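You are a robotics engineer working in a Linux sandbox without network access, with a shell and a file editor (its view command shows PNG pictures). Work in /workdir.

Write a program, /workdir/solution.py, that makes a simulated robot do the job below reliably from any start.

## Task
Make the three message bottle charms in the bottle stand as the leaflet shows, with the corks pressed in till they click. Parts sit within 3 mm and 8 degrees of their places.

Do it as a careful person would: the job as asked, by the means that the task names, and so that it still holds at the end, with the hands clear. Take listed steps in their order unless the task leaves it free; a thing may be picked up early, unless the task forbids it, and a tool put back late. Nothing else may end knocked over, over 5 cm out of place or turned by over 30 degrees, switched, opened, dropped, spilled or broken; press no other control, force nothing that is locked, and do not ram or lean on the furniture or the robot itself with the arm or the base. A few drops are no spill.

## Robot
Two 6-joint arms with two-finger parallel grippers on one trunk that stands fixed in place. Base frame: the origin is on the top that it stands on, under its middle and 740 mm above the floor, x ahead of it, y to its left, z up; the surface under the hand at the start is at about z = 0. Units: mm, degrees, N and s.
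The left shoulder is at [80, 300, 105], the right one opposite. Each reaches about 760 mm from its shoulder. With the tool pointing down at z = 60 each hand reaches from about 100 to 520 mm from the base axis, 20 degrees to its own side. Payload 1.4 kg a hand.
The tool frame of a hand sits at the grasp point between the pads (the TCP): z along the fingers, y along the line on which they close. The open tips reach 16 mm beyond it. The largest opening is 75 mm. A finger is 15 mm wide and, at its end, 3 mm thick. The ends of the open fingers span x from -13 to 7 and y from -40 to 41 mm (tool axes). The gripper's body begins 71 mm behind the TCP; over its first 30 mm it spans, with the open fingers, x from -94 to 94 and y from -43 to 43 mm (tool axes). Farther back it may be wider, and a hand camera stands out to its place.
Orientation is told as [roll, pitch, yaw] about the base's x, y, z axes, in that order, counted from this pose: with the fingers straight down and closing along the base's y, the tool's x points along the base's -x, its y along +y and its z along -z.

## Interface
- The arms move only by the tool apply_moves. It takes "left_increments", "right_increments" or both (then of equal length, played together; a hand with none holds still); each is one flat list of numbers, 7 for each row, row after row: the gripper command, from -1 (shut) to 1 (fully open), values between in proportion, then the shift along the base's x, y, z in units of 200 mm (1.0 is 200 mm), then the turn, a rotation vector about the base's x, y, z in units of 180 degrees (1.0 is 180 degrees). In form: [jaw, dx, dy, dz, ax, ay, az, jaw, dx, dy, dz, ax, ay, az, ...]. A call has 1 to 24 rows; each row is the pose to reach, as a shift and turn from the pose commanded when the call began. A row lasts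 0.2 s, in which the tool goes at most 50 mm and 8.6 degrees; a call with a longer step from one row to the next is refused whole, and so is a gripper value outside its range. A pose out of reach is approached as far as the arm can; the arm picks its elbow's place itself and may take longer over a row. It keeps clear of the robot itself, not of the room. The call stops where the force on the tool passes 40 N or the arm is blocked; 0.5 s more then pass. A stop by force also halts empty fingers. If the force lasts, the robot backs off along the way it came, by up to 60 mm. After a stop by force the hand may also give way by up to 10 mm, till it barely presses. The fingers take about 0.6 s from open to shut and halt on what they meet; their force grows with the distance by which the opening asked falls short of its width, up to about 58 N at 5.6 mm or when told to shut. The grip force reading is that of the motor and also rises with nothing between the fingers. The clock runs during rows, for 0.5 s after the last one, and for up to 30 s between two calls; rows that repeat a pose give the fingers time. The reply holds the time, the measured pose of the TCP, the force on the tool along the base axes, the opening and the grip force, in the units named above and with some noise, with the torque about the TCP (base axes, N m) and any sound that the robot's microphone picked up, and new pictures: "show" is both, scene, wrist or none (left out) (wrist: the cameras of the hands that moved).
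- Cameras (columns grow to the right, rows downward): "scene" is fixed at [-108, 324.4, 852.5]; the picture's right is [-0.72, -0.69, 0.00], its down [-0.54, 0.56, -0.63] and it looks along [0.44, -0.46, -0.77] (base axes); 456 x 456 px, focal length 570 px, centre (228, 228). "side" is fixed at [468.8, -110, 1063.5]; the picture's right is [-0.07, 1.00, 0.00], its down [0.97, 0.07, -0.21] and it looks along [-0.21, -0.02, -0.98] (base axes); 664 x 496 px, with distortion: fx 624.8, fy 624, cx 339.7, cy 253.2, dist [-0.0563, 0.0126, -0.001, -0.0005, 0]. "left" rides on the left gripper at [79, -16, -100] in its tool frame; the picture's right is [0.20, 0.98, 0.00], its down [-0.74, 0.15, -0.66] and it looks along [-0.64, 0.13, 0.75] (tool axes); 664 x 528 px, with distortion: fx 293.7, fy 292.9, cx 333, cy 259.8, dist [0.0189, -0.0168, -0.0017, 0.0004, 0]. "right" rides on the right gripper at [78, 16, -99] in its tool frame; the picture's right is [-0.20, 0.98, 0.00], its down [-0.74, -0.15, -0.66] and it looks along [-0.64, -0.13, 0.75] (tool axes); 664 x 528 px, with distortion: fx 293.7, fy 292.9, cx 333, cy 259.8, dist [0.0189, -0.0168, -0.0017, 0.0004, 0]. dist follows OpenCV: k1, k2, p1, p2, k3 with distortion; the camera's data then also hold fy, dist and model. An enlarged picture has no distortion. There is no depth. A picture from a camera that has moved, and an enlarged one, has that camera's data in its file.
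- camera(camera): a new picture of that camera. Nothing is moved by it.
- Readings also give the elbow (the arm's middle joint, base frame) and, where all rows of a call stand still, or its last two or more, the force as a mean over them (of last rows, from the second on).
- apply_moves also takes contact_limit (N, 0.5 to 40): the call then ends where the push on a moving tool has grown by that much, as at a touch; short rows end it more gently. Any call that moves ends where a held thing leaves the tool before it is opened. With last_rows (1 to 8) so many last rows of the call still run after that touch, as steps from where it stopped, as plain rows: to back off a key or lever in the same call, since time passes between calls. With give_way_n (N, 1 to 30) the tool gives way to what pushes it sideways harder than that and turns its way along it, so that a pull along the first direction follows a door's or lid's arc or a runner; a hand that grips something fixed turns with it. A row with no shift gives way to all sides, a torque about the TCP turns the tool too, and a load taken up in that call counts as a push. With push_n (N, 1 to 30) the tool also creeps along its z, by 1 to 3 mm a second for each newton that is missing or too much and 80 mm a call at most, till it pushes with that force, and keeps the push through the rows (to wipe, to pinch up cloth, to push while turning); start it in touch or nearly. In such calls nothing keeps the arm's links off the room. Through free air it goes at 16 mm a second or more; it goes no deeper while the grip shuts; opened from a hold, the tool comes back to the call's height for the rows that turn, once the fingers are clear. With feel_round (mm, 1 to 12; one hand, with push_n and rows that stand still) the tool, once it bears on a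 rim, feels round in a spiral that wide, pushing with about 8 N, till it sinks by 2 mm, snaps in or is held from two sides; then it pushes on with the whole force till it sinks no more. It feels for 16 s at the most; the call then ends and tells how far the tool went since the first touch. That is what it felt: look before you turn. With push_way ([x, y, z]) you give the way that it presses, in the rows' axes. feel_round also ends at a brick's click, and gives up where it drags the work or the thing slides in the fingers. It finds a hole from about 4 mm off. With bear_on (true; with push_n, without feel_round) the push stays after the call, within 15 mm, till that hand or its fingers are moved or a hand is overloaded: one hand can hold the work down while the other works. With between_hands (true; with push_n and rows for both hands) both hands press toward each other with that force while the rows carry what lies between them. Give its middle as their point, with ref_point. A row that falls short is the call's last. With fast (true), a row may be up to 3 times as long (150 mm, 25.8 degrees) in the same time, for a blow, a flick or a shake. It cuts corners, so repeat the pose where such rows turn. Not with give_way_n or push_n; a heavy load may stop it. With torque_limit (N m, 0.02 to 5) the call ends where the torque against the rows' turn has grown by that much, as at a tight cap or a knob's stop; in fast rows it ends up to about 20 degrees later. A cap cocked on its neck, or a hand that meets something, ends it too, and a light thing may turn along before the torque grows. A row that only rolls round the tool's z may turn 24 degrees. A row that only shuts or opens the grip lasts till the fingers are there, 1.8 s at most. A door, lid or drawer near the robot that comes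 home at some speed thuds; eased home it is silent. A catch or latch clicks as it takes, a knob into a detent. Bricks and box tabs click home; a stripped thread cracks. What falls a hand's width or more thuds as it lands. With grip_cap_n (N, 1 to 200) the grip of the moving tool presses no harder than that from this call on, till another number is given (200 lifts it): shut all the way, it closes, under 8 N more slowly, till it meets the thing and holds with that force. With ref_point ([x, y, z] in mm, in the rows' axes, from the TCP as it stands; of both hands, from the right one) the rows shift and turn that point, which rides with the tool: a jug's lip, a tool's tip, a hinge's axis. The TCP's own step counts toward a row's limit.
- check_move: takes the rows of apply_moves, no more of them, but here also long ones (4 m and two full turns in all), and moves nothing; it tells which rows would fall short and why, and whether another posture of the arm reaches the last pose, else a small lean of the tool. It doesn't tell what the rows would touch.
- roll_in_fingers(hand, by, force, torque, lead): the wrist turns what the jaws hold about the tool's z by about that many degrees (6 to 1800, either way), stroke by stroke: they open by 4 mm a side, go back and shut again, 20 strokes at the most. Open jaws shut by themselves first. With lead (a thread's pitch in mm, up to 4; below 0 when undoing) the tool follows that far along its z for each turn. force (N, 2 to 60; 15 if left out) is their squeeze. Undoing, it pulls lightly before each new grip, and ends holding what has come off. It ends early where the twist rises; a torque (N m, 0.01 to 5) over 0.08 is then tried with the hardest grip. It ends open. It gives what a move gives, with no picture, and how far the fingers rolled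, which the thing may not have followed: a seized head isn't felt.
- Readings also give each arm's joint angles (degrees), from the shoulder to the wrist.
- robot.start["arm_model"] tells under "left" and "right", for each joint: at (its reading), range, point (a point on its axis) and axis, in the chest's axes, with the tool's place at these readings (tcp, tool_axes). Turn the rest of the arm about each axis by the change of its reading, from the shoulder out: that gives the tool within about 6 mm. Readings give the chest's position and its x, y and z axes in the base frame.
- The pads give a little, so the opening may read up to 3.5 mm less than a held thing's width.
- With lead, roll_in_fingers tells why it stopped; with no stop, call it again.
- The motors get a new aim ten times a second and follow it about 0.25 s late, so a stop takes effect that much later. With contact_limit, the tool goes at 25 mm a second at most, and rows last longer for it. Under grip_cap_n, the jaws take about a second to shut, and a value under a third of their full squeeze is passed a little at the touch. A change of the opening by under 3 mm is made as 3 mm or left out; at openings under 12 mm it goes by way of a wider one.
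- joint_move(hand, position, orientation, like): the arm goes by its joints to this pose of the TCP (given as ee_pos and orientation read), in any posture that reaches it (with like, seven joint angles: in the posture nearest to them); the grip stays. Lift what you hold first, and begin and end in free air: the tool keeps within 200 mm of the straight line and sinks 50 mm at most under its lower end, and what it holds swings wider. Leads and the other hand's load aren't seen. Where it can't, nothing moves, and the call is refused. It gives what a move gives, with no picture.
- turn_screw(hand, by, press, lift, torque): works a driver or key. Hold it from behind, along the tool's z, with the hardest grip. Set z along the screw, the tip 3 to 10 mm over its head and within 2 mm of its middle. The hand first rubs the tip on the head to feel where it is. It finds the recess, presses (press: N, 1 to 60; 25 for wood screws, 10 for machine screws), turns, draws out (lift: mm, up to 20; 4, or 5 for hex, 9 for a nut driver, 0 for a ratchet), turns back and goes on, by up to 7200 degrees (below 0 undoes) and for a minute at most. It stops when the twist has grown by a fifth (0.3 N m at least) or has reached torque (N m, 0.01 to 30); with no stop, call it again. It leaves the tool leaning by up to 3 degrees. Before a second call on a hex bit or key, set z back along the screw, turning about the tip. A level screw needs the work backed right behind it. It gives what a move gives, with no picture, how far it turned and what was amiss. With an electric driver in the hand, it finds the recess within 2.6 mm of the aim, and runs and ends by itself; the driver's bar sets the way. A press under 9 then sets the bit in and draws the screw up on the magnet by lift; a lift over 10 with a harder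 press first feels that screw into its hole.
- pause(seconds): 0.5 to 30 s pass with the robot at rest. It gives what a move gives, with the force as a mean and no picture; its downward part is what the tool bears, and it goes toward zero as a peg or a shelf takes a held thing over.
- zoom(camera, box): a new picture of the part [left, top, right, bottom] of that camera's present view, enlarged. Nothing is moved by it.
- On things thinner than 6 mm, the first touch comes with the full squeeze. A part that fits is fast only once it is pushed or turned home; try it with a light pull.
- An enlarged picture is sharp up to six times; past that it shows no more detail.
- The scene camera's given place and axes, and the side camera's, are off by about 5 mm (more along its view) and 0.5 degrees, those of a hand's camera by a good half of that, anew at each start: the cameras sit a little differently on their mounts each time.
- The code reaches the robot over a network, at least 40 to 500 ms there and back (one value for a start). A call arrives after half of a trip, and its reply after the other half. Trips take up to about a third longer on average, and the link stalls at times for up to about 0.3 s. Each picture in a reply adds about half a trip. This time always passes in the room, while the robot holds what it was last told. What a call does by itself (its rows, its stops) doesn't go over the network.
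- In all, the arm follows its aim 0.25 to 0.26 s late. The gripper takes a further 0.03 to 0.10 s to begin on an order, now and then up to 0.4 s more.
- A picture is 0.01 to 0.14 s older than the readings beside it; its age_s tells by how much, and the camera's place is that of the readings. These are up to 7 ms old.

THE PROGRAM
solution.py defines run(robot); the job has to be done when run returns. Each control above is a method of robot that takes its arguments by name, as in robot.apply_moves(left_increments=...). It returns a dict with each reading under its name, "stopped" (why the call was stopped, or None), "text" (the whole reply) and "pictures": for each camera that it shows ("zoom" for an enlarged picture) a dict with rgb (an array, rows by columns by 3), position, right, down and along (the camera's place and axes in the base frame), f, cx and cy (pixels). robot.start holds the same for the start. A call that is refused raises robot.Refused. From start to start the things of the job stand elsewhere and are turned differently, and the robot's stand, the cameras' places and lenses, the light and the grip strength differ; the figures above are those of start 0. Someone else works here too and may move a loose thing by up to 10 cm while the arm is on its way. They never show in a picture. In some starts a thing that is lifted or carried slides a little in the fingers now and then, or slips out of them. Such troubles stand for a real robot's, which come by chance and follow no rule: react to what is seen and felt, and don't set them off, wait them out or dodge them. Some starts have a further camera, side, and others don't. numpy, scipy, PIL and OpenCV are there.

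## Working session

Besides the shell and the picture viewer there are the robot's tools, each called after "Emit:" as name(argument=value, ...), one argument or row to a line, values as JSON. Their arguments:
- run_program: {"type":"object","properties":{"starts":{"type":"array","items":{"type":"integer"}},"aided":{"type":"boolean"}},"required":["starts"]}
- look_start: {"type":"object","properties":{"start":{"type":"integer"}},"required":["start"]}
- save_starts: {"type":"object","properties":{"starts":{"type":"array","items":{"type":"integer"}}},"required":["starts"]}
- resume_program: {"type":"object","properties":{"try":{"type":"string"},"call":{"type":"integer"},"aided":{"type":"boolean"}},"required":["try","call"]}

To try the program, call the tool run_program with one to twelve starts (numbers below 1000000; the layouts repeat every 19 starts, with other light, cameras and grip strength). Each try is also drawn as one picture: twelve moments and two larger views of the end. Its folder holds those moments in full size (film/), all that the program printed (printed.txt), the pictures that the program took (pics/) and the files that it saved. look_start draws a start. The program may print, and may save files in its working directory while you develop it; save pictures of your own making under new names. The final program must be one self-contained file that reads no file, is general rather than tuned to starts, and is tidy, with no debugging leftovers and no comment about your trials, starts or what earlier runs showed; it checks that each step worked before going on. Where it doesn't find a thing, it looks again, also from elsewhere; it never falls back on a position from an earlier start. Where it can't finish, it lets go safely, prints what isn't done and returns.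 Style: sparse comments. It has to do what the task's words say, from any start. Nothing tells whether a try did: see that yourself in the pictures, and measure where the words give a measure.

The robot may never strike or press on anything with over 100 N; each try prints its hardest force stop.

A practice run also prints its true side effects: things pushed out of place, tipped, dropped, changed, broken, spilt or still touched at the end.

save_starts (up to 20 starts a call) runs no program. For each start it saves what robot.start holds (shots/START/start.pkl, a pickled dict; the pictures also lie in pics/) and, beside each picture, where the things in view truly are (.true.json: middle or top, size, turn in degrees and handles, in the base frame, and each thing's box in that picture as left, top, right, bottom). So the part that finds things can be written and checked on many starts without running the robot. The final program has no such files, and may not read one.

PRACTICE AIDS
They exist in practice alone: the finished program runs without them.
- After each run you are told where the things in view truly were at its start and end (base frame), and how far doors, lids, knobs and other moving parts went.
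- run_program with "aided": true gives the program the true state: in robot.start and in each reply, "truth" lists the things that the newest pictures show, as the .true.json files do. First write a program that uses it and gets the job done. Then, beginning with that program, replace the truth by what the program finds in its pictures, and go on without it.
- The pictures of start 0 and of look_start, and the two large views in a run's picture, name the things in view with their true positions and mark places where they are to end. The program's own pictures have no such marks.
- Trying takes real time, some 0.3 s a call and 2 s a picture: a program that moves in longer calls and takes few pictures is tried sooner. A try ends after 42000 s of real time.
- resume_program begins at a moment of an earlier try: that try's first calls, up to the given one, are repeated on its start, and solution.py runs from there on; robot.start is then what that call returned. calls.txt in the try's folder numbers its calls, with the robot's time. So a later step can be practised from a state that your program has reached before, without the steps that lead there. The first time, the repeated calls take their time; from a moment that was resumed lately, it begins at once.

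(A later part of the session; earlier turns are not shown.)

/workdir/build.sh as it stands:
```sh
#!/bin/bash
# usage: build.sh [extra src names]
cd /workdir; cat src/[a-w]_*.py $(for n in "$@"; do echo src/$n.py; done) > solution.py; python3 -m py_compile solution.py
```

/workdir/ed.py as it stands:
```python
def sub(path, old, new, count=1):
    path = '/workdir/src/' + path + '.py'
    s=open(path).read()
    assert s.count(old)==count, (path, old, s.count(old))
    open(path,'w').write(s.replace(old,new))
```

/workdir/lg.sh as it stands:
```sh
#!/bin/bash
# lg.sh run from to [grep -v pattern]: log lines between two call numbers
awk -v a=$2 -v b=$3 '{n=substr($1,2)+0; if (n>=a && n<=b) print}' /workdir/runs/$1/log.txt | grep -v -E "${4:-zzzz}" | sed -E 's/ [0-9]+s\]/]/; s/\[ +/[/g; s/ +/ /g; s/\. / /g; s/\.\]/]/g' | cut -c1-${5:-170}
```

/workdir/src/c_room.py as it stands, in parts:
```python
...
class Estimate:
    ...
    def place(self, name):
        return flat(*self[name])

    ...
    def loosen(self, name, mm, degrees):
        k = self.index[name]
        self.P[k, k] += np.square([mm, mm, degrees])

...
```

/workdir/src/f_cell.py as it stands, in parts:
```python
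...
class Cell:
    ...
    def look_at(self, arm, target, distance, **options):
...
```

```bash
cd /workdir; python3 - <<'E'
from ed import sub
sub('f_cell','''        """Looks from higher up for a stand that did not show in its place."""
        middle, used = self.estimate.place("stand")[:3, 3], []
        for distance, slant in ((290, 0), (290, 25), (350, 10), (250, 35), (320, 35), (380, 20)):
            self.look_at(arm, middle, distance, slant=slant, unlike=used)
''','''        """Looks round from higher up for a stand that did not show in its place."""
        middle, used = self.estimate.place("stand")[:3, 3], []
        for x, y, distance in ((40, 0, 240), (60, 70, 240), (60, -70, 240), (110, 0, 290), (0, 0, 220), (70, 0, 320), (130, 0, 230)):
            self.look_at(arm, middle + (x, y, 0), distance, slant=10, unlike=used)
''')
sub('c_room','''    def loosen(self, name, mm, degrees):
        k = self.index[name]
        self.P[k, k] += np.square([mm, mm, degrees])

''','')
E
grep -n loosen src/*.py; ./build.sh x_dev x_inj; ./lg.sh 030_start89 150 300 'line|jaw|seated' 150
```

```text
[153] command off [0.8 -0.3 4.7]
[155] look v58 right [24 19 20 50 -48 93] ['bo'] inno [0.66 0.21]
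[156] gauge f31 bottle [302.5 -13.8 90.5] [-0.01 0 1 ] q0.76 at [4.7 -0.1 9.3] ax [0.75 -0 -0.67] err [0.2 0.5 0.5] tilt 0/0
[163] look v60 right [24 19 20 49 -48 94] ['bo'] inno [0.69 0.19]
[164] follow f32 bottle [303.8 -15.6 49.5] [-0 0 1] err [0.5 0.7 0.5] tilt 0/0
[164] PLAN bottle [304 -15 49] [-0 0 1] right home cost 2 at [3.3 0 26.7] lean 10 open 33.5 fab 168 0s
[167] look v62 right [49 23 -13 70 -1 -1] ['bo'] inno [0.43 0.16]
[168] follow f33 bottle [303.9 -15.7 49.4] [-0 0 1] err [0.6 0.6 0.4] tilt 0/0
[174] BUMP [-63 -16 -7]
[174] TROUBLE install bottle 1 the bottle sits badly in the fingers
[176] look v64 right [47 27 -19 71 -1 -4] ['bo'] inno [1.3 0.18]
[177] gauge f34 bottle [327 -14.3 92.8] [0 -0 1] q0.60 at [3 0.1 26.3] ax [-0.18 -0.01 -0.98] err [21.4 5.1 0.8] tilt 0/0
[184] look v66 right [46 27 -19 72 -1 -4] ['bo'] inno [0.68 0.21]
[185] follow f35 bottle [328.5 -17.7 50.3] [-0 0 1] err [20.8 4.7 1.3] tilt 0/0
[185] BEGIN install bottle 2 clock 293.9
[188] look v68 left [-21 20 -5 79 11 96] ['bo'] inno [1.45 0.13]
[189] seen f36 bottle [380 181.4 10.4] [0.01 1 0.02] q0.76 c0.80 m0.009 k0.9 err [22.8 4.4 0.4] tilt 89/89
[190] NOT f37 cork [336.2 95.1 25.1] [0.15 -0.66 -0.74] q0.40 c0.52 m0.010 k0.0 err [-41.8 12.9 15.1] tilt 137/90
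[190] PLAN bottle [380 181 10] [0.01 1 0.01] left relay cost 156 at [22.4 0 8.2] lean -76 open 33.5 fab 10 18s
[193] look v71 left [-24 16 9 58 13 62] ['bo'] inno [0.78 0.1 ]
[194] follow f38 bottle [380.3 181.3 10 ] [0.01 1 0.01] err [22.9 4.3 0 ] tilt 90/89
[195] NOT f39 cork [306.9 93.4 21.1] [0.95 -0.3 0.02] q0.21 c0.55 m0.009 k-1.0 err [-71.2 11.2 11.1] tilt 89/90
[202] look v74 left [-24 16 9 58 13 63] ['bo'] inno [0.75 0.14]
[202] LIFT CAUGHT
[204] look v75 left [-25 23 -0 71 14 107] ['bo'] inno [1.66 0.17]
[205] gauge f40 bottle [411.8 163.8 53.8] [0.71 0.7 0.02] q0.66 at [23.9 0 5.5] ax [0.96 0.01 -0.27] err [23.3 5.5 1.8] tilt 89/89
[207] look v77 left [-25 16 9 49 -6 -28] [] inno [0.61 0.08]
[208] gauge f41 bottle [368.7 145.8 53.6] [-1 -0 -0.01] q0.65 at [24 0.2 5.3] ax [0.97 0 -0.26] err [22 4.8 1.6] tilt 91/91
[215] look v79 left [-25 17 8 49 -6 -28] [] inno [0.55 0.05]
[216] follow f42 bottle [370.2 145.1 10.4] [-1 0 -0] err [23.5 5.1 0.4] tilt 90/90
[216] PLAN bottle [370 145 10] [-1 0 -0] right up cost 149 at [-12.8 0 23.6] lean -56 open 24.5 fab 7 46s
[219] command off [-3.4 3.1 -3.1]
[220] look v81 right [60 41 -26 51 26 59] ['bo'] inno [0.47 0.13]
[221] follow f43 bottle [370.1 145.1 9.8] [-1 0.01 -0.01] err [23.4 5 -0.2] tilt 90/90
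[222] NOT f44 red scroll [336.1 256.5 14.6] [-0.64 -0.64 0.42] q0.65 c0.00 m0.000 k0.0 err [118.5 755.4 -8.4] tilt 65/0
[228] command off [1.1 -0 6.8]
[229] look v84 right [61 42 -26 50 27 60] ['bo'] inno [1.15 0.09]
[229] LIFT alone
[232] look v85 right [10 12 34 62 -54 71] ['bo'] ASTRAY {'stand'} inno [0.88 0.16]
[233] gauge f45 bottle [255.4 -91.3 78.3] [-0.01 0 1 ] q0.70 at [-13 -0 23] ax [0.83 -0 -0.56] err [21.9 5.5 0.3] tilt 1/0
[240] look v87 right [11 12 34 61 -54 72] ['bo'] ASTRAY {'stand'} inno [1.01 0.17]
[241] follow f46 bottle [255.9 -88.9 37.8] [0 -0 1] err [21.4 6 0.8] tilt 0/0
[241] PLAN bottle [256 -89 37] [0 -0 1] right up cost 33 at [0 0 27] lean -0 open 33.5 fab 209 6s
[244] look v89 right [46 13 4 73 -0 3] ['bo'] ASTRAY {'stand'} inno [0.23 0.17]
[245] follow f47 bottle [256 -89 37.6] [0 0 1] err [21.5 5.8 0.6] tilt 0/0
[252] command off [0.6 -4.3 -0.8]
[253] look v91 right [41 -0 21 69 0 -3] ['bo'] ASTRAY {'stand'} inno [1.43 0.25]
[254] gauge f48 bottle [229.9 -155.6 71.9] [0.01 0 1 ] q0.53 at [0.2 0.2 25.7] ax [-0.01 -0.01 -1 ] err [21 5.6 0.9] tilt 1/1
[261] look v93 right [40 -3 19 71 -0 -3] ['bo'] ASTRAY {'stand'} inno [0.48 0.23]
[262] NOFOLLOW f49 bottle [232.7 -157.7 49.9] [-0.03 -0.04 1 ] err [-11.1 -15.8 35.9] tilt 3/81
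[264] look v95 right [42 -10 20 69 3 -1] ['bo'] ASTRAY {'stand'} inno [0.45 0.14]
[265] NOT f50 bottle [235.1 -152.4 51.8] [-0 0.04 1 ] q0.29 c0.30 m0.012 k1.0 err [-8.7 -10.5 37.8] tilt 3/81
[267] look v97 right [45 -22 29 62 7 1] ['bo'] ASTRAY {'stand'} inno [0.43 0.14]
[268] NOT f51 bottle [228.4 -150.4 49.6] [-0.04 -0.03 1 ] q0.37 c0.21 m0.007 k1.0 err [-15.4 -8.5 35.6] tilt 3/81
[270] look v99 right [20 7 9 81 -11 20] ['bo', 'sc', 'st'] inno [0.84 0.17]
[271] NOT f52 bottle [235.7 -154 50.6] [0 0.03 -1 ] q0.15 c0.54 m0.019 k-0.7 err [19.5 36.8 9.6] tilt 178/0
[271] TROUBLE install bottle 2 the bottle did not stay where it was set down
[271] BEGIN install bottle 1 clock 450.6
[273] look v101 right [37 -29 18 85 1 51] ['bo', 'sc', 'st'] inno [1.14 0.33]
[274] seen f53 bottle [266.7 -136 12.2] [0.41 0.9 0.16] q0.73 c0.73 m0.020 k1.0 err [1.6 0.6 -1.8] tilt 81/81
[275] seen f54 yellow pearl [206.4 -572.5 14.4] [-0.02 -0.01 1 ] q0.60 c0.78 m0.202 k0.0 err [-81.9 -112 -0.6] tilt 1/0
[277] look v104 right [-44 34 -16 84 25 9] ['sc'] inno [0.77 0.21]
[278] seen f55 yellow pearl [207.8 -576.7 11.7] [-0.05 -0.01 1 ] q0.78 c0.57 m0.129 k-0.1 err [-80.3 -116.2 -3.3] tilt 3/0
[280] look v106 right [-32 23 -7 84 15 49] ['sc'] inno [1.11 0.19]
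[281] seen f56 yellow pearl [288.3 -460.4 15.2] [-0.02 -0.01 1 ] q0.94 c0.97 m0.155 k0.0 err [0.1 -0 0.2] tilt 1/0
[283] look v108 right [-5 15 26 76 -30 84] ['bo', 'st'] inno [0.39 0.3 ]
[284] seen f57 bottle [264.8 -135.9 13.2] [0.42 0.9 0.15] q0.84 c0.82 m0.019 k1.0 err [-0.2 0.6 -0.8] tilt 81/81
[284] PLAN bottle [265 -136 14] [0.42 0.9 0.15] right up cost 59 at [-9.9 0 5.3] lean 56 open 33.5 fab 188 3s
[288] look v110 right [45 29 2 84 8 -17] ['bo', 'st'] inno [0.57 0.24]
[289] follow f58 bottle [265.5 -136 13.6] [0.41 0.9 0.16] err [0.4 0.5 -0.4] tilt 81/81
[297] look v112 right [63 -27 60 1 3 3] ['bo'] inno [0.62 0.25]
[298] gauge f59 bottle [209 -18.9 89.6] [0.01 0.02 1 ] q0.52 at [-9.4 0 4 ] ax [-0.84 -0 -0.54] err [0.4 0.7 0.6] tilt 2/1
```

Emit:
run_program(
  starts=[89,90,91,94,95,96],
  aided=true,
)

```text
start 89: the program ran to its end; ended at 1265 s after 933 calls; force stops 0; side effects: none; picture: runs/031_start89/film.png
truly, at the start (base frame, mm): charm bottle middle [420.0, -13.0, 10.0], turned 89.0 degrees; pink glass pearl middle [223.0, -369.0, 7.0], turned -2.0 degrees; blue paper scroll middle [271.0, -566.0, 23.0], turned 58.0 degrees; charm bottle middle [382.0, 181.0, 10.0], turned 179.0 degrees; yellow glass pearl middle [288.0, -461.0, 15.0], turned 153.0 degrees; green paper scroll middle [225.0, -415.0, 23.0], turned 165.0 degrees; charm bottle middle [262.0, 120.0, 37.0], turned -113.0 degrees; teal glass pearl middle [240.0, -571.0, 15.0], turned -61.0 degrees; red paper scroll middle [237.0, -494.0, 23.0], turned -18.0 degrees; cork stopper middle [402.0, 86.0, 10.0], turned -101.0 degrees; cork stopper middle [466.0, -57.0, 10.0], turned 8.0 degrees; cork stopper middle [209.0, 125.0, 18.0], turned 39.0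 degrees; bottle charm leaflet middle [521.0, -321.0, 133.0], turned -91.0 degrees; floral fabric middle [288.0, 280.0, 22.0], its own corners [[221.0, 371.0, 5.0], [161.0, 274.0, 0.0], [300.0, 191.0, 23.0], [410.0, 196.0, 1.0]], 23% lying open; bottle stand middle [217.0, -247.0, 11.0], turned -90.0 degrees; purple paper scroll middle [317.0, -527.0, 23.0], turned -90.0 degrees
truly, at the end (base frame, mm): charm bottle middle [216.0, -246.0, 41.0], turned 180.0 degrees; pink glass pearl middle [216.0, -190.0, 22.0], turned 83.0 degrees; blue paper scroll middle [218.0, -192.0, 43.0], turned 145.0 degrees; charm bottle middle [216.0, -303.0, 41.0], turned -69.0 degrees; yellow glass pearl middle [216.0, -246.0, 22.0], turned 174.0 degrees; green paper scroll middle [217.0, -247.0, 43.0], turned 171.0 degrees; charm bottle middle [217.0, -191.0, 41.0], turned -172.0 degrees; teal glass pearl middle [215.0, -303.0, 22.0], turned -69.0 degrees; red paper scroll middle [217.0, -302.0, 43.0], turned 4.0 degrees; cork stopper middle [216.0, -303.0, 76.0], turned 93.0 degrees; cork stopper middle [217.0, -191.0, 76.0], turned -89.0 degrees; cork stopper middle [216.0, -246.0, 76.0], turned 90.0 degrees; floral fabric middle [320.0, 255.0, 23.0], its own corners [[220.0, 371.0, 0.0], [153.0, 288.0, 0.0], [402.0, 123.0, 31.0], [464.0, 168.0, 1.0]], 27% lying open; bottle stand middle [216.0, -247.0, 11.0], turned -90.0 degrees; bottle charm leaflet middle [521.0, -321.0, 133.0], turned -91.0 degrees; black glass pearl middle [207.0, -477.0, 18.0], turned -90.0 degrees
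T148 install bottle 1 the bottle sits badly in the fingers
fabric 10 False
fabric 10 True
T300 install bottle 2 the bottle did not get to the stand
T394 install bottle 1 the bottle did not stay where it was set down
fabric 36 True

start 90: the program ran to its end; ended at 1319 s after 787 calls; force stops 0; side effects: none; picture: runs/031_start90/film.png
truly, at the start (base frame, mm): charm bottle middle [417.0, -26.0, 10.0], turned -88.0 degrees; pink glass pearl middle [192.0, -452.0, 15.0], turned 63.0 degrees; blue paper scroll middle [289.0, -589.0, 23.0], turned -18.0 degrees; charm bottle middle [374.0, -101.0, 37.0], turned 17.0 degrees; yellow glass pearl middle [347.0, -644.0, 15.0], turned -59.0 degrees; green paper scroll middle [351.0, -513.0, 23.0], turned 6.0 degrees; charm bottle middle [349.0, 136.0, 10.0], turned 169.0 degrees; teal glass pearl middle [257.0, -485.0, 15.0], turned 93.0 degrees; red paper scroll middle [379.0, -535.0, 23.0], turned -84.0 degrees; cork stopper middle [340.0, -233.0, 10.0], turned -78.0 degrees; cork stopper middle [459.0, 58.0, 10.0], turned 10.0 degrees; cork stopper middle [238.0, -203.0, 10.0], turned -91.0 degrees; black glass pearl middle [207.0, -527.0, 18.0], turned -90.0 degrees; scroll board middle [257.0, -552.0, 9.0], turned -90.0 degrees; floral fabric middle [287.0, 230.0, 23.0], its own corners [[220.0, 320.0, 5.0], [161.0, 224.0, 0.0], [297.0, 142.0, 24.0], [409.0, 142.0, 2.0]], 22% lying open; purple paper scroll middle [317.0, -577.0, 23.0], turned -90.0 degrees
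truly, at the end (base frame, mm): charm bottle middle [217.0, -353.0, 41.0], turned -2.0 degrees; pink glass pearl middle [216.0, -241.0, 22.0], turned 128.0 degrees; blue paper scroll middle [218.0, -240.0, 43.0], turned 43.0 degrees; charm bottle middle [217.0, -241.0, 41.0], turned -20.0 degrees; yellow glass pearl middle [216.0, -298.0, 23.0], turned -55.0 degrees; green paper scroll middle [212.0, -297.0, 44.0], turned 27.0 degrees; charm bottle middle [214.0, -297.0, 42.0], turned 175.0 degrees; teal glass pearl middle [216.0, -352.0, 22.0], turned 123.0 degrees; red paper scroll middle [218.0, -354.0, 43.0], turned -82.0 degrees; cork stopper middle [217.0, -353.0, 76.0], turned -92.0 degrees; cork stopper middle [209.0, -296.0, 76.0], turned 86.0 degrees; cork stopper middle [217.0, -241.0, 76.0], turned -88.0 degrees; floral fabric middle [287.0, 230.0, 23.0], its own corners [[220.0, 320.0, 5.0], [161.0, 224.0, 0.0], [294.0, 143.0, 24.0], [410.0, 142.0, 2.0]], 23% lying open; bottle stand middle [217.0, -297.0, 11.0], turned -90.0 degrees; bottle charm leaflet middle [526.0, -302.0, 133.0], turned -91.0 degrees
T123 install bottle 1 the right arm was stopped: stopped in row 6 (right hand): the held thing left the tool; the commanded pose is now the measured one
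fabric 1 True
fabric 27 False
fabric 21 True
T596 install cork 1 the right arm was stopped: stopped in row 10 (right hand): the held thing left the tool; the commanded pose is now the measured one
T780 align 1 a cork does not show in the stand
T786 align 1 a cork does not show in the stand
Not done: the eyelet of the middle charm is askew.

start 91: the program ran to its end; ended at 1066 s after 635 calls; force stops 0; side effects: none; picture: runs/031_start91/film.png
truly, at the start (base frame, mm): charm bottle middle [329.0, 154.0, 37.0], turned 102.0 degrees; pink glass pearl middle [398.0, -587.0, 7.0], turned 11.0 degrees; blue paper scroll middle [394.0, -313.0, 6.0], turned 0.0 degrees; yellow glass pearl middle [372.0, -505.0, 15.0], turned 161.0 degrees; green paper scroll middle [370.0, -379.0, 23.0], turned 45.0 degrees; charm bottle middle [518.0, 112.0, 10.0], turned 90.0 degrees; teal glass pearl middle [454.0, -404.0, 15.0], turned -55.0 degrees; red paper scroll middle [329.0, -344.0, 23.0], turned -27.0 degrees; cork stopper middle [483.0, 138.0, 10.0], turned 112.0 degrees; cork stopper middle [496.0, 45.0, 10.0], turned 26.0 degrees; cork stopper middle [345.0, 85.0, 18.0], turned -120.0 degrees; floral fabric middle [387.0, 330.0, 24.0], its own corners [[320.0, 420.0, 5.0], [261.0, 324.0, 0.0], [400.0, 241.0, 26.0], [510.0, 243.0, 1.0]], 23% lying open; bottle stand middle [317.0, -197.0, 11.0], turned -90.0 degrees; black glass pearl middle [307.0, -427.0, 18.0], turned -90.0 degrees; scroll board middle [357.0, -452.0, 9.0], turned -90.0 degrees; purple paper scroll middle [417.0, -477.0, 23.0], turned -90.0 degrees
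truly, at the end (base frame, mm): charm bottle middle [317.0, -197.0, 41.0], turned 65.0 degrees; pink glass pearl middle [317.0, -140.0, 22.0], turned 151.0 degrees; blue paper scroll middle [318.0, -142.0, 43.0], turned -37.0 degrees; charm bottle middle [317.0, -141.0, 41.0], turned 134.0 degrees; yellow glass pearl middle [318.0, -197.0, 22.0], turned -147.0 degrees; green paper scroll middle [317.0, -198.0, 43.0], turned 79.0 degrees; charm bottle middle [317.0, -253.0, 41.0], turned 43.0 degrees; teal glass pearl middle [318.0, -252.0, 22.0], turned -48.0 degrees; red paper scroll middle [317.0, -253.0, 43.0], turned -5.0 degrees; cork stopper middle [317.0, -253.0, 76.0], turned 91.0 degrees; cork stopper middle [317.0, -197.0, 76.0], turned -93.0 degrees; cork stopper middle [317.0, -141.0, 76.0], turned 87.0 degrees; floral fabric middle [387.0, 330.0, 24.0], its own corners [[320.0, 420.0, 5.0], [261.0, 324.0, 0.0], [400.0, 241.0, 26.0], [510.0, 243.0, 1.0]], 23% lying open; black glass pearl middle [307.0, -427.0, 18.0], turned -90.0 degrees; bottle stand middle [317.0, -197.0, 11.0], turned -90.0 degrees

start 94: the program ran to its end; ended at 957 s after 636 calls; force stops 0; side effects: none; picture: runs/031_start94/film.png
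truly, at the start (base frame, mm): charm bottle middle [335.0, -146.0, 10.0], turned 178.0 degrees; pink glass pearl middle [202.0, -394.0, 15.0], turned 117.0 degrees; blue paper scroll middle [393.0, -374.0, 15.0], turned 6.0 degrees; charm bottle middle [382.0, 102.0, 10.0], turned -100.0 degrees; yellow glass pearl middle [255.0, -569.0, 15.0], turned 38.0 degrees; green paper scroll middle [375.0, -635.0, 15.0], turned -71.0 degrees; charm bottle middle [274.0, -93.0, 37.0], turned 88.0 degrees; teal glass pearl middle [238.0, -637.0, 7.0], turned -66.0 degrees; red paper scroll middle [319.0, -636.0, 15.0], turned 142.0 degrees; cork stopper middle [235.0, -18.0, 18.0], turned 19.0 degrees; cork stopper middle [205.0, -96.0, 18.0], turned 90.0 degrees; cork stopper middle [359.0, 55.0, 11.0], turned 4.0 degrees; bottle charm leaflet middle [523.0, -307.0, 133.0], turned -92.0 degrees; floral fabric middle [287.0, 280.0, 24.0], its own corners [[220.0, 370.0, 5.0], [161.0, 274.0, 0.0], [300.0, 191.0, 26.0], [410.0, 193.0, 1.0]], 23% lying open; bottle stand middle [217.0, -247.0, 11.0], turned -90.0 degrees; purple paper scroll middle [317.0, -527.0, 23.0], turned -90.0 degrees
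truly, at the end (base frame, mm): charm bottle middle [218.0, -247.0, 41.0], turned 11.0 degrees; pink glass pearl middle [217.0, -190.0, 22.0], turned -137.0 degrees; blue paper scroll middle [218.0, -191.0, 43.0], turned 121.0 degrees; charm bottle middle [218.0, -303.0, 41.0], turned -90.0 degrees; yellow glass pearl middle [218.0, -246.0, 22.0], turned 107.0 degrees; green paper scroll middle [217.0, -248.0, 43.0], turned -25.0 degrees; charm bottle middle [217.0, -191.0, 41.0], turned 80.0 degrees; teal glass pearl middle [217.0, -302.0, 22.0], turned 10.0 degrees; red paper scroll middle [219.0, -303.0, 43.0], turned 170.0 degrees; cork stopper middle [218.0, -247.0, 76.0], turned -90.0 degrees; cork stopper middle [217.0, -191.0, 76.0], turned -90.0 degrees; cork stopper middle [218.0, -303.0, 76.0], turned 88.0 degrees; floral fabric middle [287.0, 280.0, 24.0], its own corners [[220.0, 370.0, 5.0], [161.0, 274.0, 0.0], [300.0, 191.0, 26.0], [410.0, 193.0, 1.0]], 23% lying open; bottle stand middle [217.0, -247.0, 11.0], turned -90.0 degrees; bottle charm leaflet middle [523.0, -307.0, 133.0], turned -92.0 degrees; black glass pearl middle [207.0, -477.0, 18.0], turned -90.0 degrees
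T491 install cork 1 the cork sits badly in the fingers

start 95: the program ran to its end; ended at 1093 s after 713 calls; force stops 0; side effects: none; picture: runs/031_start95/film.png
truly, at the start (base frame, mm): charm bottle middle [416.0, 93.0, 37.0], turned -47.0 degrees; pink glass pearl middle [470.0, -383.0, 15.0], turned 142.0 degrees; blue paper scroll middle [360.0, -462.0, 23.0], turned -90.0 degrees; charm bottle middle [331.0, 181.0, 37.0], turned -79.0 degrees; yellow glass pearl middle [403.0, -343.0, 15.0], turned 149.0 degrees; green paper scroll middle [477.0, -412.0, 23.0], turned -156.0 degrees; charm bottle middle [331.0, 110.0, 37.0], turned 0.0 degrees; teal glass pearl middle [389.0, -444.0, 15.0], turned -115.0 degrees; red paper scroll middle [373.0, -517.0, 23.0], turned -116.0 degrees; cork stopper middle [321.0, -46.0, 18.0], turned 30.0 degrees; cork stopper middle [391.0, -34.0, 18.0], turned 21.0 degrees; cork stopper middle [410.0, 163.0, 18.0], turned 0.0 degrees; floral fabric middle [387.0, 330.0, 24.0], its own corners [[320.0, 420.0, 5.0], [261.0, 324.0, 0.0], [400.0, 241.0, 26.0], [510.0, 243.0, 1.0]], 23% lying open; black glass pearl middle [309.0, -438.0, 18.0], turned -90.0 degrees; scroll board middle [359.0, -462.0, 9.0], turned -90.0 degrees; purple paper scroll middle [419.0, -487.0, 23.0], turned -90.0 degrees
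truly, at the end (base frame, mm): charm bottle middle [317.0, -197.0, 41.0], turned -75.0 degrees; pink glass pearl middle [316.0, -140.0, 22.0], turned -111.0 degrees; blue paper scroll middle [317.0, -141.0, 43.0], turned -32.0 degrees; charm bottle middle [317.0, -253.0, 41.0], turned -130.0 degrees; yellow glass pearl middle [317.0, -198.0, 22.0], turned -113.0 degrees; green paper scroll middle [317.0, -197.0, 43.0], turned -109.0 degrees; charm bottle middle [317.0, -141.0, 41.0], turned -23.0 degrees; teal glass pearl middle [317.0, -253.0, 22.0], turned -111.0 degrees; red paper scroll middle [316.0, -253.0, 43.0], turned -71.0 degrees; cork stopper middle [317.0, -197.0, 76.0], turned -93.0 degrees; cork stopper middle [317.0, -141.0, 76.0], turned -93.0 degrees; cork stopper middle [317.0, -253.0, 76.0], turned -88.0 degrees; floral fabric middle [387.0, 330.0, 24.0], its own corners [[320.0, 420.0, 5.0], [261.0, 324.0, 0.0], [400.0, 241.0, 26.0], [510.0, 243.0, 1.0]], 23% lying open; bottle stand middle [317.0, -197.0, 11.0], turned -90.0 degrees; black glass pearl middle [309.0, -438.0, 18.0], turned -90.0 degrees
T593 install cork 2 the stand was not found again
T639 install cork 2 the stand was not found again

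start 96: the program ran to its end; ended at 975 s after 631 calls; force stops 0; side effects: none; picture: runs/031_start96/film.png
truly, at the start (base frame, mm): charm bottle middle [451.0, -36.0, 37.0], turned 164.0 degrees; pink glass pearl middle [363.0, -413.0, 15.0], turned -123.0 degrees; blue paper scroll middle [459.0, -435.0, 23.0], turned 66.0 degrees; charm bottle middle [326.0, 144.0, 37.0], turned 7.0 degrees; yellow glass pearl middle [349.0, -319.0, 7.0], turned 35.0 degrees; green paper scroll middle [388.0, -456.0, 23.0], turned -97.0 degrees; charm bottle middle [341.0, 29.0, 37.0], turned 99.0 degrees; teal glass pearl middle [389.0, -365.0, 15.0], turned -63.0 degrees; red paper scroll middle [467.0, -375.0, 23.0], turned 155.0 degrees; cork stopper middle [476.0, 215.0, 10.0], turned -91.0 degrees; cork stopper middle [404.0, 143.0, 18.0], turned -83.0 degrees; cork stopper middle [378.0, 66.0, 18.0], turned -178.0 degrees; floral fabric middle [387.0, 330.0, 23.0], its own corners [[320.0, 420.0, 5.0], [261.0, 324.0, 0.0], [400.0, 241.0, 26.0], [513.0, 247.0, 2.0]], 23% lying open; bottle stand middle [317.0, -197.0, 11.0], turned -90.0 degrees; black glass pearl middle [307.0, -427.0, 18.0], turned -90.0 degrees; scroll board middle [357.0, -452.0, 9.0], turned -90.0 degrees
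truly, at the end (base frame, mm): charm bottle middle [317.0, -141.0, 41.0], turned 164.0 degrees; pink glass pearl middle [317.0, -140.0, 21.0], turned -64.0 degrees; blue paper scroll middle [317.0, -142.0, 43.0], turned 120.0 degrees; charm bottle middle [317.0, -253.0, 41.0], turned -48.0 degrees; yellow glass pearl middle [317.0, -198.0, 22.0], turned 151.0 degrees; green paper scroll middle [317.0, -197.0, 43.0], turned -31.0 degrees; charm bottle middle [317.0, -197.0, 41.0], turned 70.0 degrees; teal glass pearl middle [317.0, -254.0, 22.0], turned -49.0 degrees; red paper scroll middle [318.0, -252.0, 43.0], turned 179.0 degrees; cork stopper middle [317.0, -253.0, 76.0], turned -88.0 degrees; cork stopper middle [317.0, -197.0, 76.0], turned 87.0 degrees; cork stopper middle [317.0, -141.0, 76.0], turned -89.0 degrees; black glass pearl middle [307.0, -427.0, 18.0], turned -90.0 degrees; bottle stand middle [317.0, -197.0, 11.0], turned -90.0 degrees; floral fabric middle [387.0, 330.0, 23.0], its own corners [[320.0, 420.0, 5.0], [261.0, 324.0, 0.0], [400.0, 241.0, 26.0], [514.0, 247.0, 2.0]], 23% lying open; scroll board middle [357.0, -452.0, 9.0], turned -90.0 degrees
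T419 install cork 0 the stand was not found again
fabric 2 True
```

```bash
cd /workdir; ./lg.sh 031_start90 555 790 'zzz' 170
```

```text
[555] line right left [-0.71 -0.03 -0.81] 0.42 F [-1.9 -1.6 0.6] w 32.2
[556] line right left [0.38 0.25 0.68] 0.54 F [-0.2 0.4 -0.5] w 32.2
[557] jaw 0 {'grip_cap_n': 25} 18.3 22.4
[560] look v197 right [23 7 13 82 10 -20] ['bo', 'sc', 'st'] inno [0.23 0.13]
[562] look v198 right [22 -13 25 78 -1 -8] ['bo', 'sc', 'st'] inno [0.48 0.12]
[563] gauge f105 cork [218.2 -243.1 117.8] [-0 0 1] q0.68 at [0.4 -0.3 12.2] ax [-0 0 -1] err [0.1 -0.3 0.8] tilt 0/0
[563] eyelet 144.8 0.92
[563] follow f106 bottle [216.7 -242.9 41.1] [0 -0 1] err [0.6 -0 0.1] tilt 0/0
[563] seated [216.8 -242.9 41 ] err [0.7 -0 0 ] tilt 0/0
[565] look v200 right [11 -16 27 78 -1 36] ['bo', 'sc', 'st'] inno [0.61 0.12]
[566] gauge f107 cork [216.9 -243.1 118.2] [-0 -0 1] q0.71 at [0.4 -0.3 12.3] ax [-0 0 -1] err [-0.2 -0.2 0.2] tilt 0/0
[566] eyelet 89.5 0.90
[566] follow f108 bottle [216.6 -243.1 41.1] [0 -0 1] err [0.5 -0.2 0.1] tilt 0/0
[566] seated [216.8 -243.2 41 ] err [0.6 -0.4 0 ] tilt 0/0
[567] line right left [0.21 0.36 0.91] 0.19 F [0.3 -0.1 1.2] w 18.3
[568] line right left [-0.72 -0.33 0.31] 0.21 F [0.3 -0.3 -0.3] w 18.3
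[569] look v202 right [11 -16 32 73 -1 36] ['bo', 'sc', 'st'] inno [0.33 0.12]
[570] gauge f109 cork [215.9 -243.7 95.3] [-0 -0 1] q0.71 at [0.5 -0.3 12.2] ax [-0 0 -1] err [-0.2 0.1 0.3] tilt 0/0
[570] eyelet 89.6 0.90
[570] follow f110 bottle [216.5 -243 41.1] [0 -0 1] err [0.4 -0.2 0.1] tilt 0/0
[570] seated [216.7 -243.1 41 ] err [0.6 -0.3 0 ] tilt 0/0
[571] line right left [0.09 -0.49 0.52] 0.21 F [-0.9 0 0.6] w 18.3
[572] line right left [-0.06 -0.22 0.42] 0.19 F [0.5 -0.7 0.1] w 18.3
[573] line right left [0.05 0.17 0.51] 0.11 F [0.5 -0.3 0.9] w 18.3
[574] jaw 0 {'grip_cap_n': 200} 18.0 50.0
[575] push 10 F [1.5 -0.2 10.4] z 88.5 
[576] TEXT heard: snap
[576] push 15 F [0.4 -0.8 15.3] z 87.3 snapped
[577] line right left [-0.08 -0.78 4.6 ] 0.13 F [-1.7 -0.3 3.1] w 18.0
[577] eased F [-1.7 -0.3 3.1] z 87.9
[578] jaw 35.5 {} 35.1 0.2
[579] command off [-0.9 1.4 0.7]
[581] look v204 right [-19 -8 25 84 -15 40] ['sc', 'st'] inno [0.59 0.04]
[582] PEER 0 v205 slant 0 ['bottle', 'pearl', 'scroll']
[582] follow f111 cork [216.2 -242.6 76.3] [-0 0 1] err [0.1 0.3 0.3] tilt 0/0
[582] seated [216.2 -242.6 76.3] err [0.1 0.3 0.3] tilt 0/0
[582] BEGIN install cork 1 clock 945.3
[584] look v206 right [9 -1 20 59 3 38] ['sc'] inno [0.53 0.12]
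[585] seen f112 cork [338.5 -235.7 10.4] [-0.98 -0.21 -0.03] q0.99 c0.95 m0.060 k1.0 err [-0.6 -0 0.4] tilt 92/90
[585] seated [338.9 -235.8 9.8] err [-0.2 -0.2 -0.2] tilt 90/90
[585] PLAN cork [339 -236 10] [-0.98 -0.21 -0 ] right relay cost 56 at [0 -0 12] lean -90 open 33.5 fab 314 4s
[586] jaw 33.5 {} 35.1 0.1
[588] look v208 right [11 14 13 63 -3 -1] ['bo'] inno [0.46 0.12]
[589] follow f113 cork [338.9 -235.8 10.1] [-0.98 -0.21 -0 ] err [-0.2 -0.2 0.1] tilt 90/90
[589] seated [339.1 -235.7 9.8] err [-0 -0.1 -0.2] tilt 90/90
[590] line right left [0.88 -0.28 2.82] 0.33 F [-0.2 0.6 0.1] w 35.1
[591] line right left [0.48 -0.36 -0.02] 0.33 F [-0.7 -0.7 1.6] w 35.1
[592] line right left [-0.29 0.23 -0.85] 0.43 F [-0.1 -0.6 1.3] w 35.1
[593] line right left [-0.11 0.41 0.73] 0.33 F [0 -0.1 1.3] w 35.1
[594] jaw 0 {'grip_cap_n': 25} 18.6 24.3
[596] STOP stopped in row 10 (right hand): the held thing left the tool; the commanded pose is now the measured one
[596] TEXT stopped in row 10 (right hand): the held thing left the tool; the commanded pose is now the measured one
[596] TROUBLE install cork 1 the right arm was stopped: stopped in row 10 (right hand): the held thing left the tool; the commanded pose is now the measured one
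[597] jaw 9.0 {} 9.9 0.1
[597] BEGIN install cork 2 clock 973.0
[599] look v210 right [11 -3 -1 84 -8 -19] ['bo'] inno [0.59 0.17]
[600] seen f114 cork [351.3 -210.9 9.7] [-0.46 -0.89 0 ] q0.98 c0.89 m0.064 k1.0 err [0 -0.2 -0.3] tilt 90/90
[600] seated [351.3 -210.9 9.8] err [0 -0.3 -0.2] tilt 90/90
[602] look v212 right [19 22 -6 85 -13 -89] ['bo'] ASTRAY {'stand'} inno [0.65 0.08]
[603] seen f115 cork [351.5 -211 10.3] [-0.46 -0.89 -0 ] q0.97 c0.95 m0.055 k0.5 err [0.2 -0.3 0.3] tilt 90/90
[603] seated [351.3 -210.7 9.8] err [0 0 -0.2] tilt 90/90
[603] PLAN cork [351 -211 10] [-0.46 -0.89 -0 ] right up cost 47 at [2 0 12] lean -40 open 33.5 fab 312 3s
[604] jaw 33.5 {} 33.9 0.1
[606] look v214 right [-1 -9 46 26 -44 -53] [] ASTRAY {'stand'} inno [0.52 0.06]
[607] follow f116 cork [351.8 -211.1 9.9] [-0.46 -0.89 -0 ] err [0.5 -0.4 -0.1] tilt 90/90
[607] seated [351.9 -211 9.8] err [0.6 -0.3 -0.2] tilt 90/90
[608] line right left [0.14 -0.01 1.37] 0.26 F [0.9 -1.4 0.5] w 33.9
[609] line right left [0.53 -0.29 0.72] 0.24 F [-0.9 0.7 0.3] w 33.9
[610] line right left [-0 0.2 0.78] 0.26 F [0 -1 0.5] w 33.9
[611] line right left [0.69 -0.08 -0.26] 0.27 F [0.3 -0.4 0.1] w 33.9
[612] jaw 0 {'grip_cap_n': 25} 18.3 23.6
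[615] look v216 right [8 11 31 65 -37 62] ['bo'] ASTRAY {'stand'} inno [0.81 0.14]
[616] gauge f117 cork [257.8 -134.8 66.5] [-0.01 0 1 ] q0.76 at [1.2 -0.3 11 ] ax [0.64 0 -0.77] err [0 0.3 1.5] tilt 1/1
[617] line right left [0.96 0.54 1.93] 0.35 F [-1.1 1.3 0.3] w 18.3
[618] line right left [0.44 0.24 0.08] 0.27 F [0.6 0.4 0.5] w 18.3
[619] line right left [-0.32 -0.36 -0.53] 0.27 F [-1.2 0 0.5] w 18.3
[620] line right left [-0.8 -0.56 0.25] 0.14 F [-3.3 0.5 -0.6] w 18.3
[621] jaw 35.5 {} 35.4 0.0
[623] look v218 right [7 12 31 65 -37 62] ['bo'] ASTRAY {'stand'} inno [0.71 0.18]
[624] follow f118 cork [254.8 -136.5 22.4] [0.01 0 1 ] err [0 0.5 0.4] tilt 0/0
[624] seated [254.8 -136.5 22.4] err [0 0.5 0.4] tilt 0/0
[624] PLAN cork [255 -137 22] [0 0 1] right home cost 11 at [0 0 13.5] lean -0 open 33.5 fab 186 0s
[625] jaw 33.5 {} 32.5 0.1
[627] look v220 right [39 6 18 65 -1 2] ['bo'] ASTRAY {'stand'} inno [0.47 0.09]
[628] follow f119 cork [254.9 -136.6 22.3] [-0 0 1] err [0.1 0.5 0.3] tilt 0/0
[628] seated [254.8 -136.6 22.4] err [0.1 0.4 0.4] tilt 0/0
[629] line right left [0.14 0.07 1.03] 0.27 F [0.1 -0.5 1.2] w 32.5
[630] line right left [0.22 -0.55 0.71] 0.18 F [0 -0.6 0.1] w 32.5
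[631] line right left [0.54 -0.32 -0.3 ] 0.07 F [0.3 0.1 -0.1] w 32.5
[632] line right left [-0.5 -0.65 0.49] 0.15 F [0.5 -0.3 0.3] w 32.5
[633] jaw 0 {'grip_cap_n': 25} 18.3 24.1
[634] BUMP [-33 14 -8]
[636] look v222 right [27 3 18 83 9 -15] ['bo', 'sc'] ASTRAY {'stand'} inno [0.74 0.13]
[638] look v223 right [-19 -24 41 71 -21 55] ['bo'] ASTRAY {'stand'} inno [0.71 0.1 ]
[640] look v224 right [-77 -20 44 76 -26 56] ['sc'] ASTRAY {'stand'} inno [0.16 0.16]
[643] look v225 right [32 -20 24 82 12 -86] ['bo'] ASTRAY {'stand'} inno [0.88 0.08]
[645] look v226 right [-10 6 22 83 -11 -13] ['bo', 'sc'] ASTRAY {'stand'} inno [0.42 0.1 ]
[647] look v227 right [11 -56 34 84 6 65] ['sc', 'st'] inno [0.09 0.16]
[649] look v228 right [-5 -23 31 81 -1 -72] ['bo', 'sc', 'st'] inno [0.81 0.15]
[650] gauge f120 cork [211.7 -354.7 117.5] [-0 0 1] q0.65 at [-0.8 -0.1 13.8] ax [-0 0 -1] err [-0.4 0.1 0.5] tilt 0/0
[650] eyelet -56.9 0.92
[650] follow f121 bottle [215.2 -355 41.1] [0 0 1] err [0 -0.2 0.1] tilt 0/0
[650] seated [215.3 -354.8 41 ] err [0.1 -0 0 ] tilt 0/0
[652] look v230 right [-9 -17 28 79 -0 -43] ['bo', 'sc', 'st'] inno [0.42 0.17]
[653] gauge f122 cork [212.9 -354.9 117.1] [0.01 0 1 ] q0.64 at [-0.8 -0.1 13.8] ax [-0 0 -1] err [-0.3 -0.1 1.1] tilt 0/0
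[653] eyelet -90.3 0.93
[653] follow f123 bottle [215.1 -355 41.1] [0 0 1] err [-0.1 -0.2 0.1] tilt 0/0
[653] seated [215.3 -354.9 41 ] err [0.1 -0.1 0 ] tilt 0/0
[654] line right left [0.19 -0.35 -0.05] 0.19 F [-2.4 -0.9 -1.5] w 18.3
[655] line right left [-0.64 -1.1 -0.16] 0.15 F [1.1 0.9 0.7] w 18.3
[656] look v232 right [-9 -17 33 74 -0 -44] ['bo', 'sc', 'st'] inno [0.36 0.04]
[657] gauge f124 cork [214.6 -355.8 94.8] [-0 0 1] q0.69 at [-0.9 -0.2 13.8] ax [-0 0 -1] err [-0.6 -0 0.8] tilt 0/0
[657] eyelet -89.7 0.92
[657] follow f125 bottle [215.1 -355.1 41.1] [0.01 0 1 ] err [-0.2 -0.2 0.1] tilt 0/0
[657] seated [215.3 -354.9 41 ] err [0 -0.1 0 ] tilt 0/0
[658] line right left [0.86 -0.02 0.33] 0.26 F [0.3 0 0.3] w 18.3
[659] line right left [-0.39 0.39 0.23] 0.17 F [0.3 -0.9 1.8] w 18.3
[660] line right left [0.5 -0.04 1.12] 0.26 F [-0.7 0.6 0.6] w 18.3
[661] jaw 0 {'grip_cap_n': 200} 18.0 49.4
[662] push 10 F [2 -0.6 10.3] z 90.7 
[663] push 15 F [0.8 0.3 15.5] z 90.1 
[664] push 20 F [0.6 1 20.1] z 88.8 
[665] TEXT heard: snap
[665] push 24 F [0.6 1.7 23.6] z 86.0 snapped
[666] line right left [0.85 -0.3 6.3 ] 0.32 F [-1.4 1.4 4.1] w 18.3
[666] eased F [-1.4 1.4 4.1] z 88.3
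[667] jaw 35.5 {} 35.1 0.1
[668] command off [-3.3 -0.3 -2.2]
[670] look v234 right [-55 -5 22 85 -14 34] ['sc', 'st'] inno [0.49 0.1 ]
[671] PEER 2 v235 slant 1 ['bottle', 'pearl', 'scroll']
[671] follow f126 cork [215.1 -355.3 76.3] [-0 -0 1] err [-0.2 0.5 0.3] tilt 0/0
[671] seated [215.1 -355.3 76.3] err [-0.2 0.5 0.3] tilt 0/0
[671] BEGIN install cork 1 clock 1112.3
[674] look v236 right [50 57 -63 79 6 -53] ['bo'] inno [1.43 0.14]
[675] seen f127 cork [460.8 53.4 10.3] [0.15 -0.99 0.03] q0.99 c0.92 m0.061 k1.0 err [1.1 -1.2 0.3] tilt 89/90
[675] seated [461 53.6 9.8] err [1.2 -1.1 -0.2] tilt 90/90
[676] NOT f128 pink pearl [417.7 193.1 6.3] [0 0 1] q0.37 c1.00 m0.006 k0.0 err [202.7 435.9 -15.7] tilt 0/62
[676] PLAN cork [461 54 10] [0.16 -0.99 0 ] left relay cost 97 at [3 0 13] lean 118 open 33.5 fab 58 4s
[678] jaw 33.5 {} 32.5 0.0
[680] look v239 left [-28 32 -13 52 20 48] ['bo'] inno [1.49 0.26]
[681] follow f129 cork [460.2 53.3 9.8] [0.17 -0.99 0.01] err [0.4 -1.3 -0.2] tilt 90/90
[681] seated [460.3 53.3 9.8] err [0.4 -1.3 -0.2] tilt 90/90
[682] NOT f130 cork [344.5 46.2 28.4] [0.04 -0.04 -1 ] q0.41 c0.56 m0.027 k0.0 err [-115.4 -8.4 18.4] tilt 177/90
[683] line left left [0.61 2.09 3.65] 0.48 F [0.2 0.9 0.3] w 32.5
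[684] line left left [-0.48 0.05 1.22] 0.53 F [-0.4 -0.8 -0.5] w 32.5
[685] line left left [0.01 -0.45 0.41] 0.50 F [0.8 0.9 0.1] w 32.5
[686] line left left [-0.9 0.1 0.01] 0.50 F [-0.2 0.1 1.2] w 32.5
[687] jaw 0 {'grip_cap_n': 25} 18.3 22.7
[688] command off [1.3 -1.5 4.4]
[690] look v242 left [-65 55 -51 58 -1 -1] ['sc', 'st'] inno [1.1 0.09]
[691] gauge f131 cork [300.5 -209.7 55.2] [0.41 -0.91 0 ] q0.76 at [1.8 -0.2 11.4] ax [-0.88 0 0.47] err [0.2 -0.3 0.2] tilt 90/90
[692] line left left [-2.87 -0.05 -3.06] 0.66 F [5.3 -11.4 1.3] w 18.3
[693] line left left [0.27 -0.12 2.23] 0.33 F [0.1 -0.8 0.7] w 18.3
[694] line left left [0.07 0.32 -1.16] 0.51 F [1 -2.7 0.3] w 18.3
[695] line left left [1.03 -0.69 1.82] 0.24 F [-0.2 -0.4 1.4] w 18.3
[696] jaw 35.5 {} 35.4 0.1
[698] look v244 left [-65 55 -52 58 -1 -1] ['sc', 'st'] inno [0.69 0.09]
[699] follow f132 cork [308.5 -205.9 10.8] [0.41 -0.91 0.02] err [-0.8 0.5 0.8] tilt 89/90
[699] seated [309 -206.6 9.9] err [-0.3 -0.2 -0.1] tilt 90/90
[699] PLAN cork [309 -207 10] [0.41 -0.91 0 ] right up cost 47 at [-2 0 12] lean 56 open 33.5 fab 313 1s
[702] jaw 33.5 {} 35.1 0.0
[704] look v246 right [-5 17 23 68 -30 55] ['bo', 'st'] inno [1 0.06]
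[705] follow f133 cork [309.2 -206.5 9.9] [0.41 -0.91 0 ] err [-0.1 -0 -0.1] tilt 90/90
[705] seated [309.2 -206.5 9.8] err [-0.1 -0 -0.2] tilt 90/90
[706] line right left [-0.16 0.04 0.38] 0.63 F [-1.3 1 0.5] w 35.1
[707] line right left [0.43 0.26 0.55] 0.65 F [-0.6 -0.7 1 ] w 35.1
[708] line right left [-0.28 0.34 0.83] 0.56 F [-1 0.2 1.4] w 35.1
[709] line right left [-0.72 -0 0.41] 0.54 F [-1.2 0.5 1.6] w 35.1
[710] jaw 0 {'grip_cap_n': 25} 18.6 24.2
[714] look v248 right [26 -12 49 9 -41 -33] ['bo'] inno [0.72 0.04]
[715] gauge f134 cork [316.5 -74.1 76.8] [0 0 1] q0.78 at [-2.3 -0.4 11.3] ax [-0.83 -0 -0.56] err [0.4 1.4 0.8] tilt 0/0
[716] line right left [0.33 -0.77 0.98] 0.30 F [0 -0.2 0.5] w 18.6
[717] line right left [0.14 -0.5 0.54] 0.29 F [0.2 0.3 0.8] w 18.6
[718] line right left [0.3 0.2 0.42] 0.32 F [0.1 -1.5 0.8] w 18.6
[719] line right left [0.82 0.22 0.81] 0.18 F [0.7 0 1.3] w 18.6
[720] jaw 35.5 {} 35.7 0.0
[722] look v250 right [26 -11 48 9 -41 -33] ['bo'] inno [0.61 0.04]
[723] follow f135 cork [317.6 -73 33.9] [0 0 1] err [0.5 0.5 -0.1] tilt 0/0
[723] seated [317.5 -73.1 34 ] err [0.4 0.4 -0 ] tilt 0/0
[723] PLAN cork [318 -73 34] [0 0 1] right home cost 12 at [-0 0 13.5] lean -0 open 33.5 fab 132 0s
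[724] jaw 33.5 {} 32.5 0.1
[726] look v252 right [42 26 -9 73 -2 -3] ['bo'] inno [0.28 0.12]
[727] follow f136 cork [317.3 -73.6 34.3] [-0 0 1] err [0.2 -0.1 0.3] tilt 0/0
[727] seated [317.5 -73.5 34 ] err [0.3 -0 0 ] tilt 0/0
[728] line right left [0.25 0.58 1.77] 0.31 F [-3.7 -4.6 -1.5] w 32.5
[729] line right left [0.35 0.6 0.96] 0.26 F [0.1 0.1 0.8] w 32.5
[730] line right left [-0.58 -0.45 -0.13] 0.22 F [-0.1 0.6 0.7] w 32.5
[731] line right left [0.02 -0.26 0.96] 0.33 F [0.3 0.1 0.5] w 32.5
[732] jaw 0 {'grip_cap_n': 25} 18.3 23.9
[735] look v254 right [-3 -16 27 78 -1 12] ['bo', 'sc', 'st'] inno [0.5 0.14]
[736] gauge f137 cork [216.9 -299 118.7] [-0.01 -0 1 ] q0.71 at [-0.2 -0.1 12 ] ax [0 0 -1] err [0.1 -0.1 -0.3] tilt 0/1
[736] eyelet 133.6 0.94
[736] follow f138 bottle [215.8 -298.9 41 ] [0 -0 1] err [0.1 0 0 ] tilt 0/0
[736] seated [215.9 -298.9 41 ] err [0.2 -0 0 ] tilt 0/0
[738] look v256 right [-11 -19 30 80 -1 48] ['sc', 'st'] inno [0.64 0.09]
[739] gauge f139 cork [216.3 -298.5 119 ] [-0 -0 1] q0.69 at [-0.1 -0.2 12 ] ax [0 0 -1] err [0.5 0.3 -0 ] tilt 0/0
[739] eyelet 91.0 0.92
[739] follow f140 bottle [215.7 -298.8 41.1] [0 -0 1] err [-0 0 0.1] tilt 0/0
[739] seated [215.8 -299 41 ] err [0 -0.2 0 ] tilt 0/0
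[740] line right left [0.22 0.17 1.19] 0.32 F [0.3 0.6 0.4] w 18.3
[741] line right left [-0.19 0.56 0.39] 0.27 F [0.9 0.2 0.5] w 18.3
[742] look v258 right [-12 -20 35 75 -1 49] ['sc', 'st'] inno [0.3 0.09]
[743] gauge f141 cork [215.3 -298.8 95.4] [0 -0 1] q0.69 at [-0.2 -0.2 11.8] ax [0 -0 -1] err [0.6 0 0.4] tilt 0/0
[743] eyelet 89.7 0.92
[743] follow f142 bottle [215.7 -298.7 41 ] [0 -0.01 1 ] err [-0.1 0.2 0 ] tilt 0/0
[743] seated [215.8 -298.8 41 ] err [0 0 0] tilt 0/0
[744] line right left [-0.36 0.32 0.25] 0.22 F [0.3 0.5 0.5] w 18.3
[745] line right left [-0.33 -0.83 -0.35] 0.26 F [-0.8 1.4 1 ] w 18.3
[746] line right left [-0.74 -0.68 -2.35] 0.27 F [-0.2 0.3 -1.7] w 18.3
[747] line right left [-0.03 -0.14 0.85] 0.26 F [-1.1 -0.1 0.4] w 18.3
[748] line right left [1.04 -0.15 2.34] 0.31 F [-0.3 0.8 0.9] w 18.3
[749] jaw 0 {'grip_cap_n': 200} 18.0 50.3
[750] push 10 F [0.5 -1 9.6] z 88.2 
[751] push 15 F [0.1 -1.3 16 ] z 87.4 
[752] TEXT heard: snap
[752] push 20 F [-0.2 -1.8 20.3] z 86.0 snapped
[753] line right left [0.16 0.01 5.21] 0.41 F [-1.9 -0.2 1.9] w 18.3
[753] eased F [-1.9 -0.2 1.9] z 87.2
[754] jaw 35.5 {} 35.1 0.0
[755] command off [-1.8 0.6 -1.6]
[757] look v260 right [-39 -8 25 85 -14 36] ['st'] inno [0.34 0.09]
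[758] PEER 1 v261 slant 0 ['bottle', 'pearl', 'scroll']
[758] follow f143 cork [215.9 -298.3 76.4] [0 0 1] err [0.1 0.6 0.4] tilt 0/0
[758] seated [215.9 -298.3 76.4] err [0.1 0.6 0.4] tilt 0/0
[758] BEGIN align 0 clock 1255.2
[760] look v262 right [-25 -15 31 83 -17 49] ['st'] inno [0.47 0.12]
[761] PEER 0 v263 slant 0 ['bottle', 'cork', 'pearl', 'scroll']
[761] follow f144 cork [216 -242.4 76.4] [-0 0 1] err [-0.1 0.4 0.4] tilt 0/0
[761] eyelet 92.0 0.84
[761] BEGIN align 1 clock 1257.8
[761] BUMP [-55 -4 -1]
[763] look v264 right [16 -27 30 85 -1 -29] ['bo', 'sc'] ASTRAY {'stand'} inno [1.09 0.16]
[765] look v265 right [24 -13 29 82 5 -35] ['bo', 'sc'] ASTRAY {'stand'} inno [0.59 0.2 ]
[767] look v266 right [5 -2 19 82 -5 35] ['bo', 'sc'] ASTRAY {'stand'} inno [0.42 0.24]
[769] look v267 right [-65 -4 27 78 -20 22] ['sc'] ASTRAY {'stand'} inno [0.55 0.1 ]
[771] look v268 right [-29 -47 38 80 -12 106] ['bo', 'sc'] ASTRAY {'stand'} inno [1.3 0.32]
[774] look v269 right [14 5 25 84 -1 -32] ['bo'] ASTRAY {'stand'} inno [0.98 0.33]
[776] look v270 right [30 -9 30 77 12 -106] ['bo', 'st'] inno [1.19 0.16]
[779] look v271 right [-38 -7 25 84 -14 36] ['st'] inno [1.17 0.12]
[780] PEER 1 v272 slant 0 ['bottle', 'cork', 'pearl', 'scroll']
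[780] NOFOLLOW f145 cork [216.2 -298.4 76.4] [0 0 1] err [8.4 -0.5 0.4] tilt 0/8
[780] TROUBLE align 1 a cork does not show in the stand
[780] BEGIN align 2 clock 1308.8
[782] look v273 right [-54 -4 22 85 -14 35] ['sc', 'st'] inno [0.29 0.18]
[783] PEER 2 v274 slant 0 ['bottle', 'cork', 'pearl', 'scroll']
[783] follow f146 cork [215.5 -355.3 76.3] [-0 0 1] err [-0.1 -0.4 0.3] tilt 0/0
[783] eyelet -92.7 0.84
[783] BEGIN align 1 clock 1311.3
[785] look v275 right [-45 -14 30 84 -16 44] ['sc', 'st'] inno [0.63 0.13]
[786] PEER 1 v276 slant 0 ['bottle', 'cork', 'pearl', 'scroll']
[786] NOFOLLOW f147 cork [216.2 -298.4 76.4] [0 0 1] err [8.3 -0.5 0.4] tilt 0/8
[786] TROUBLE align 1 a cork does not show in the stand
[787] END
```

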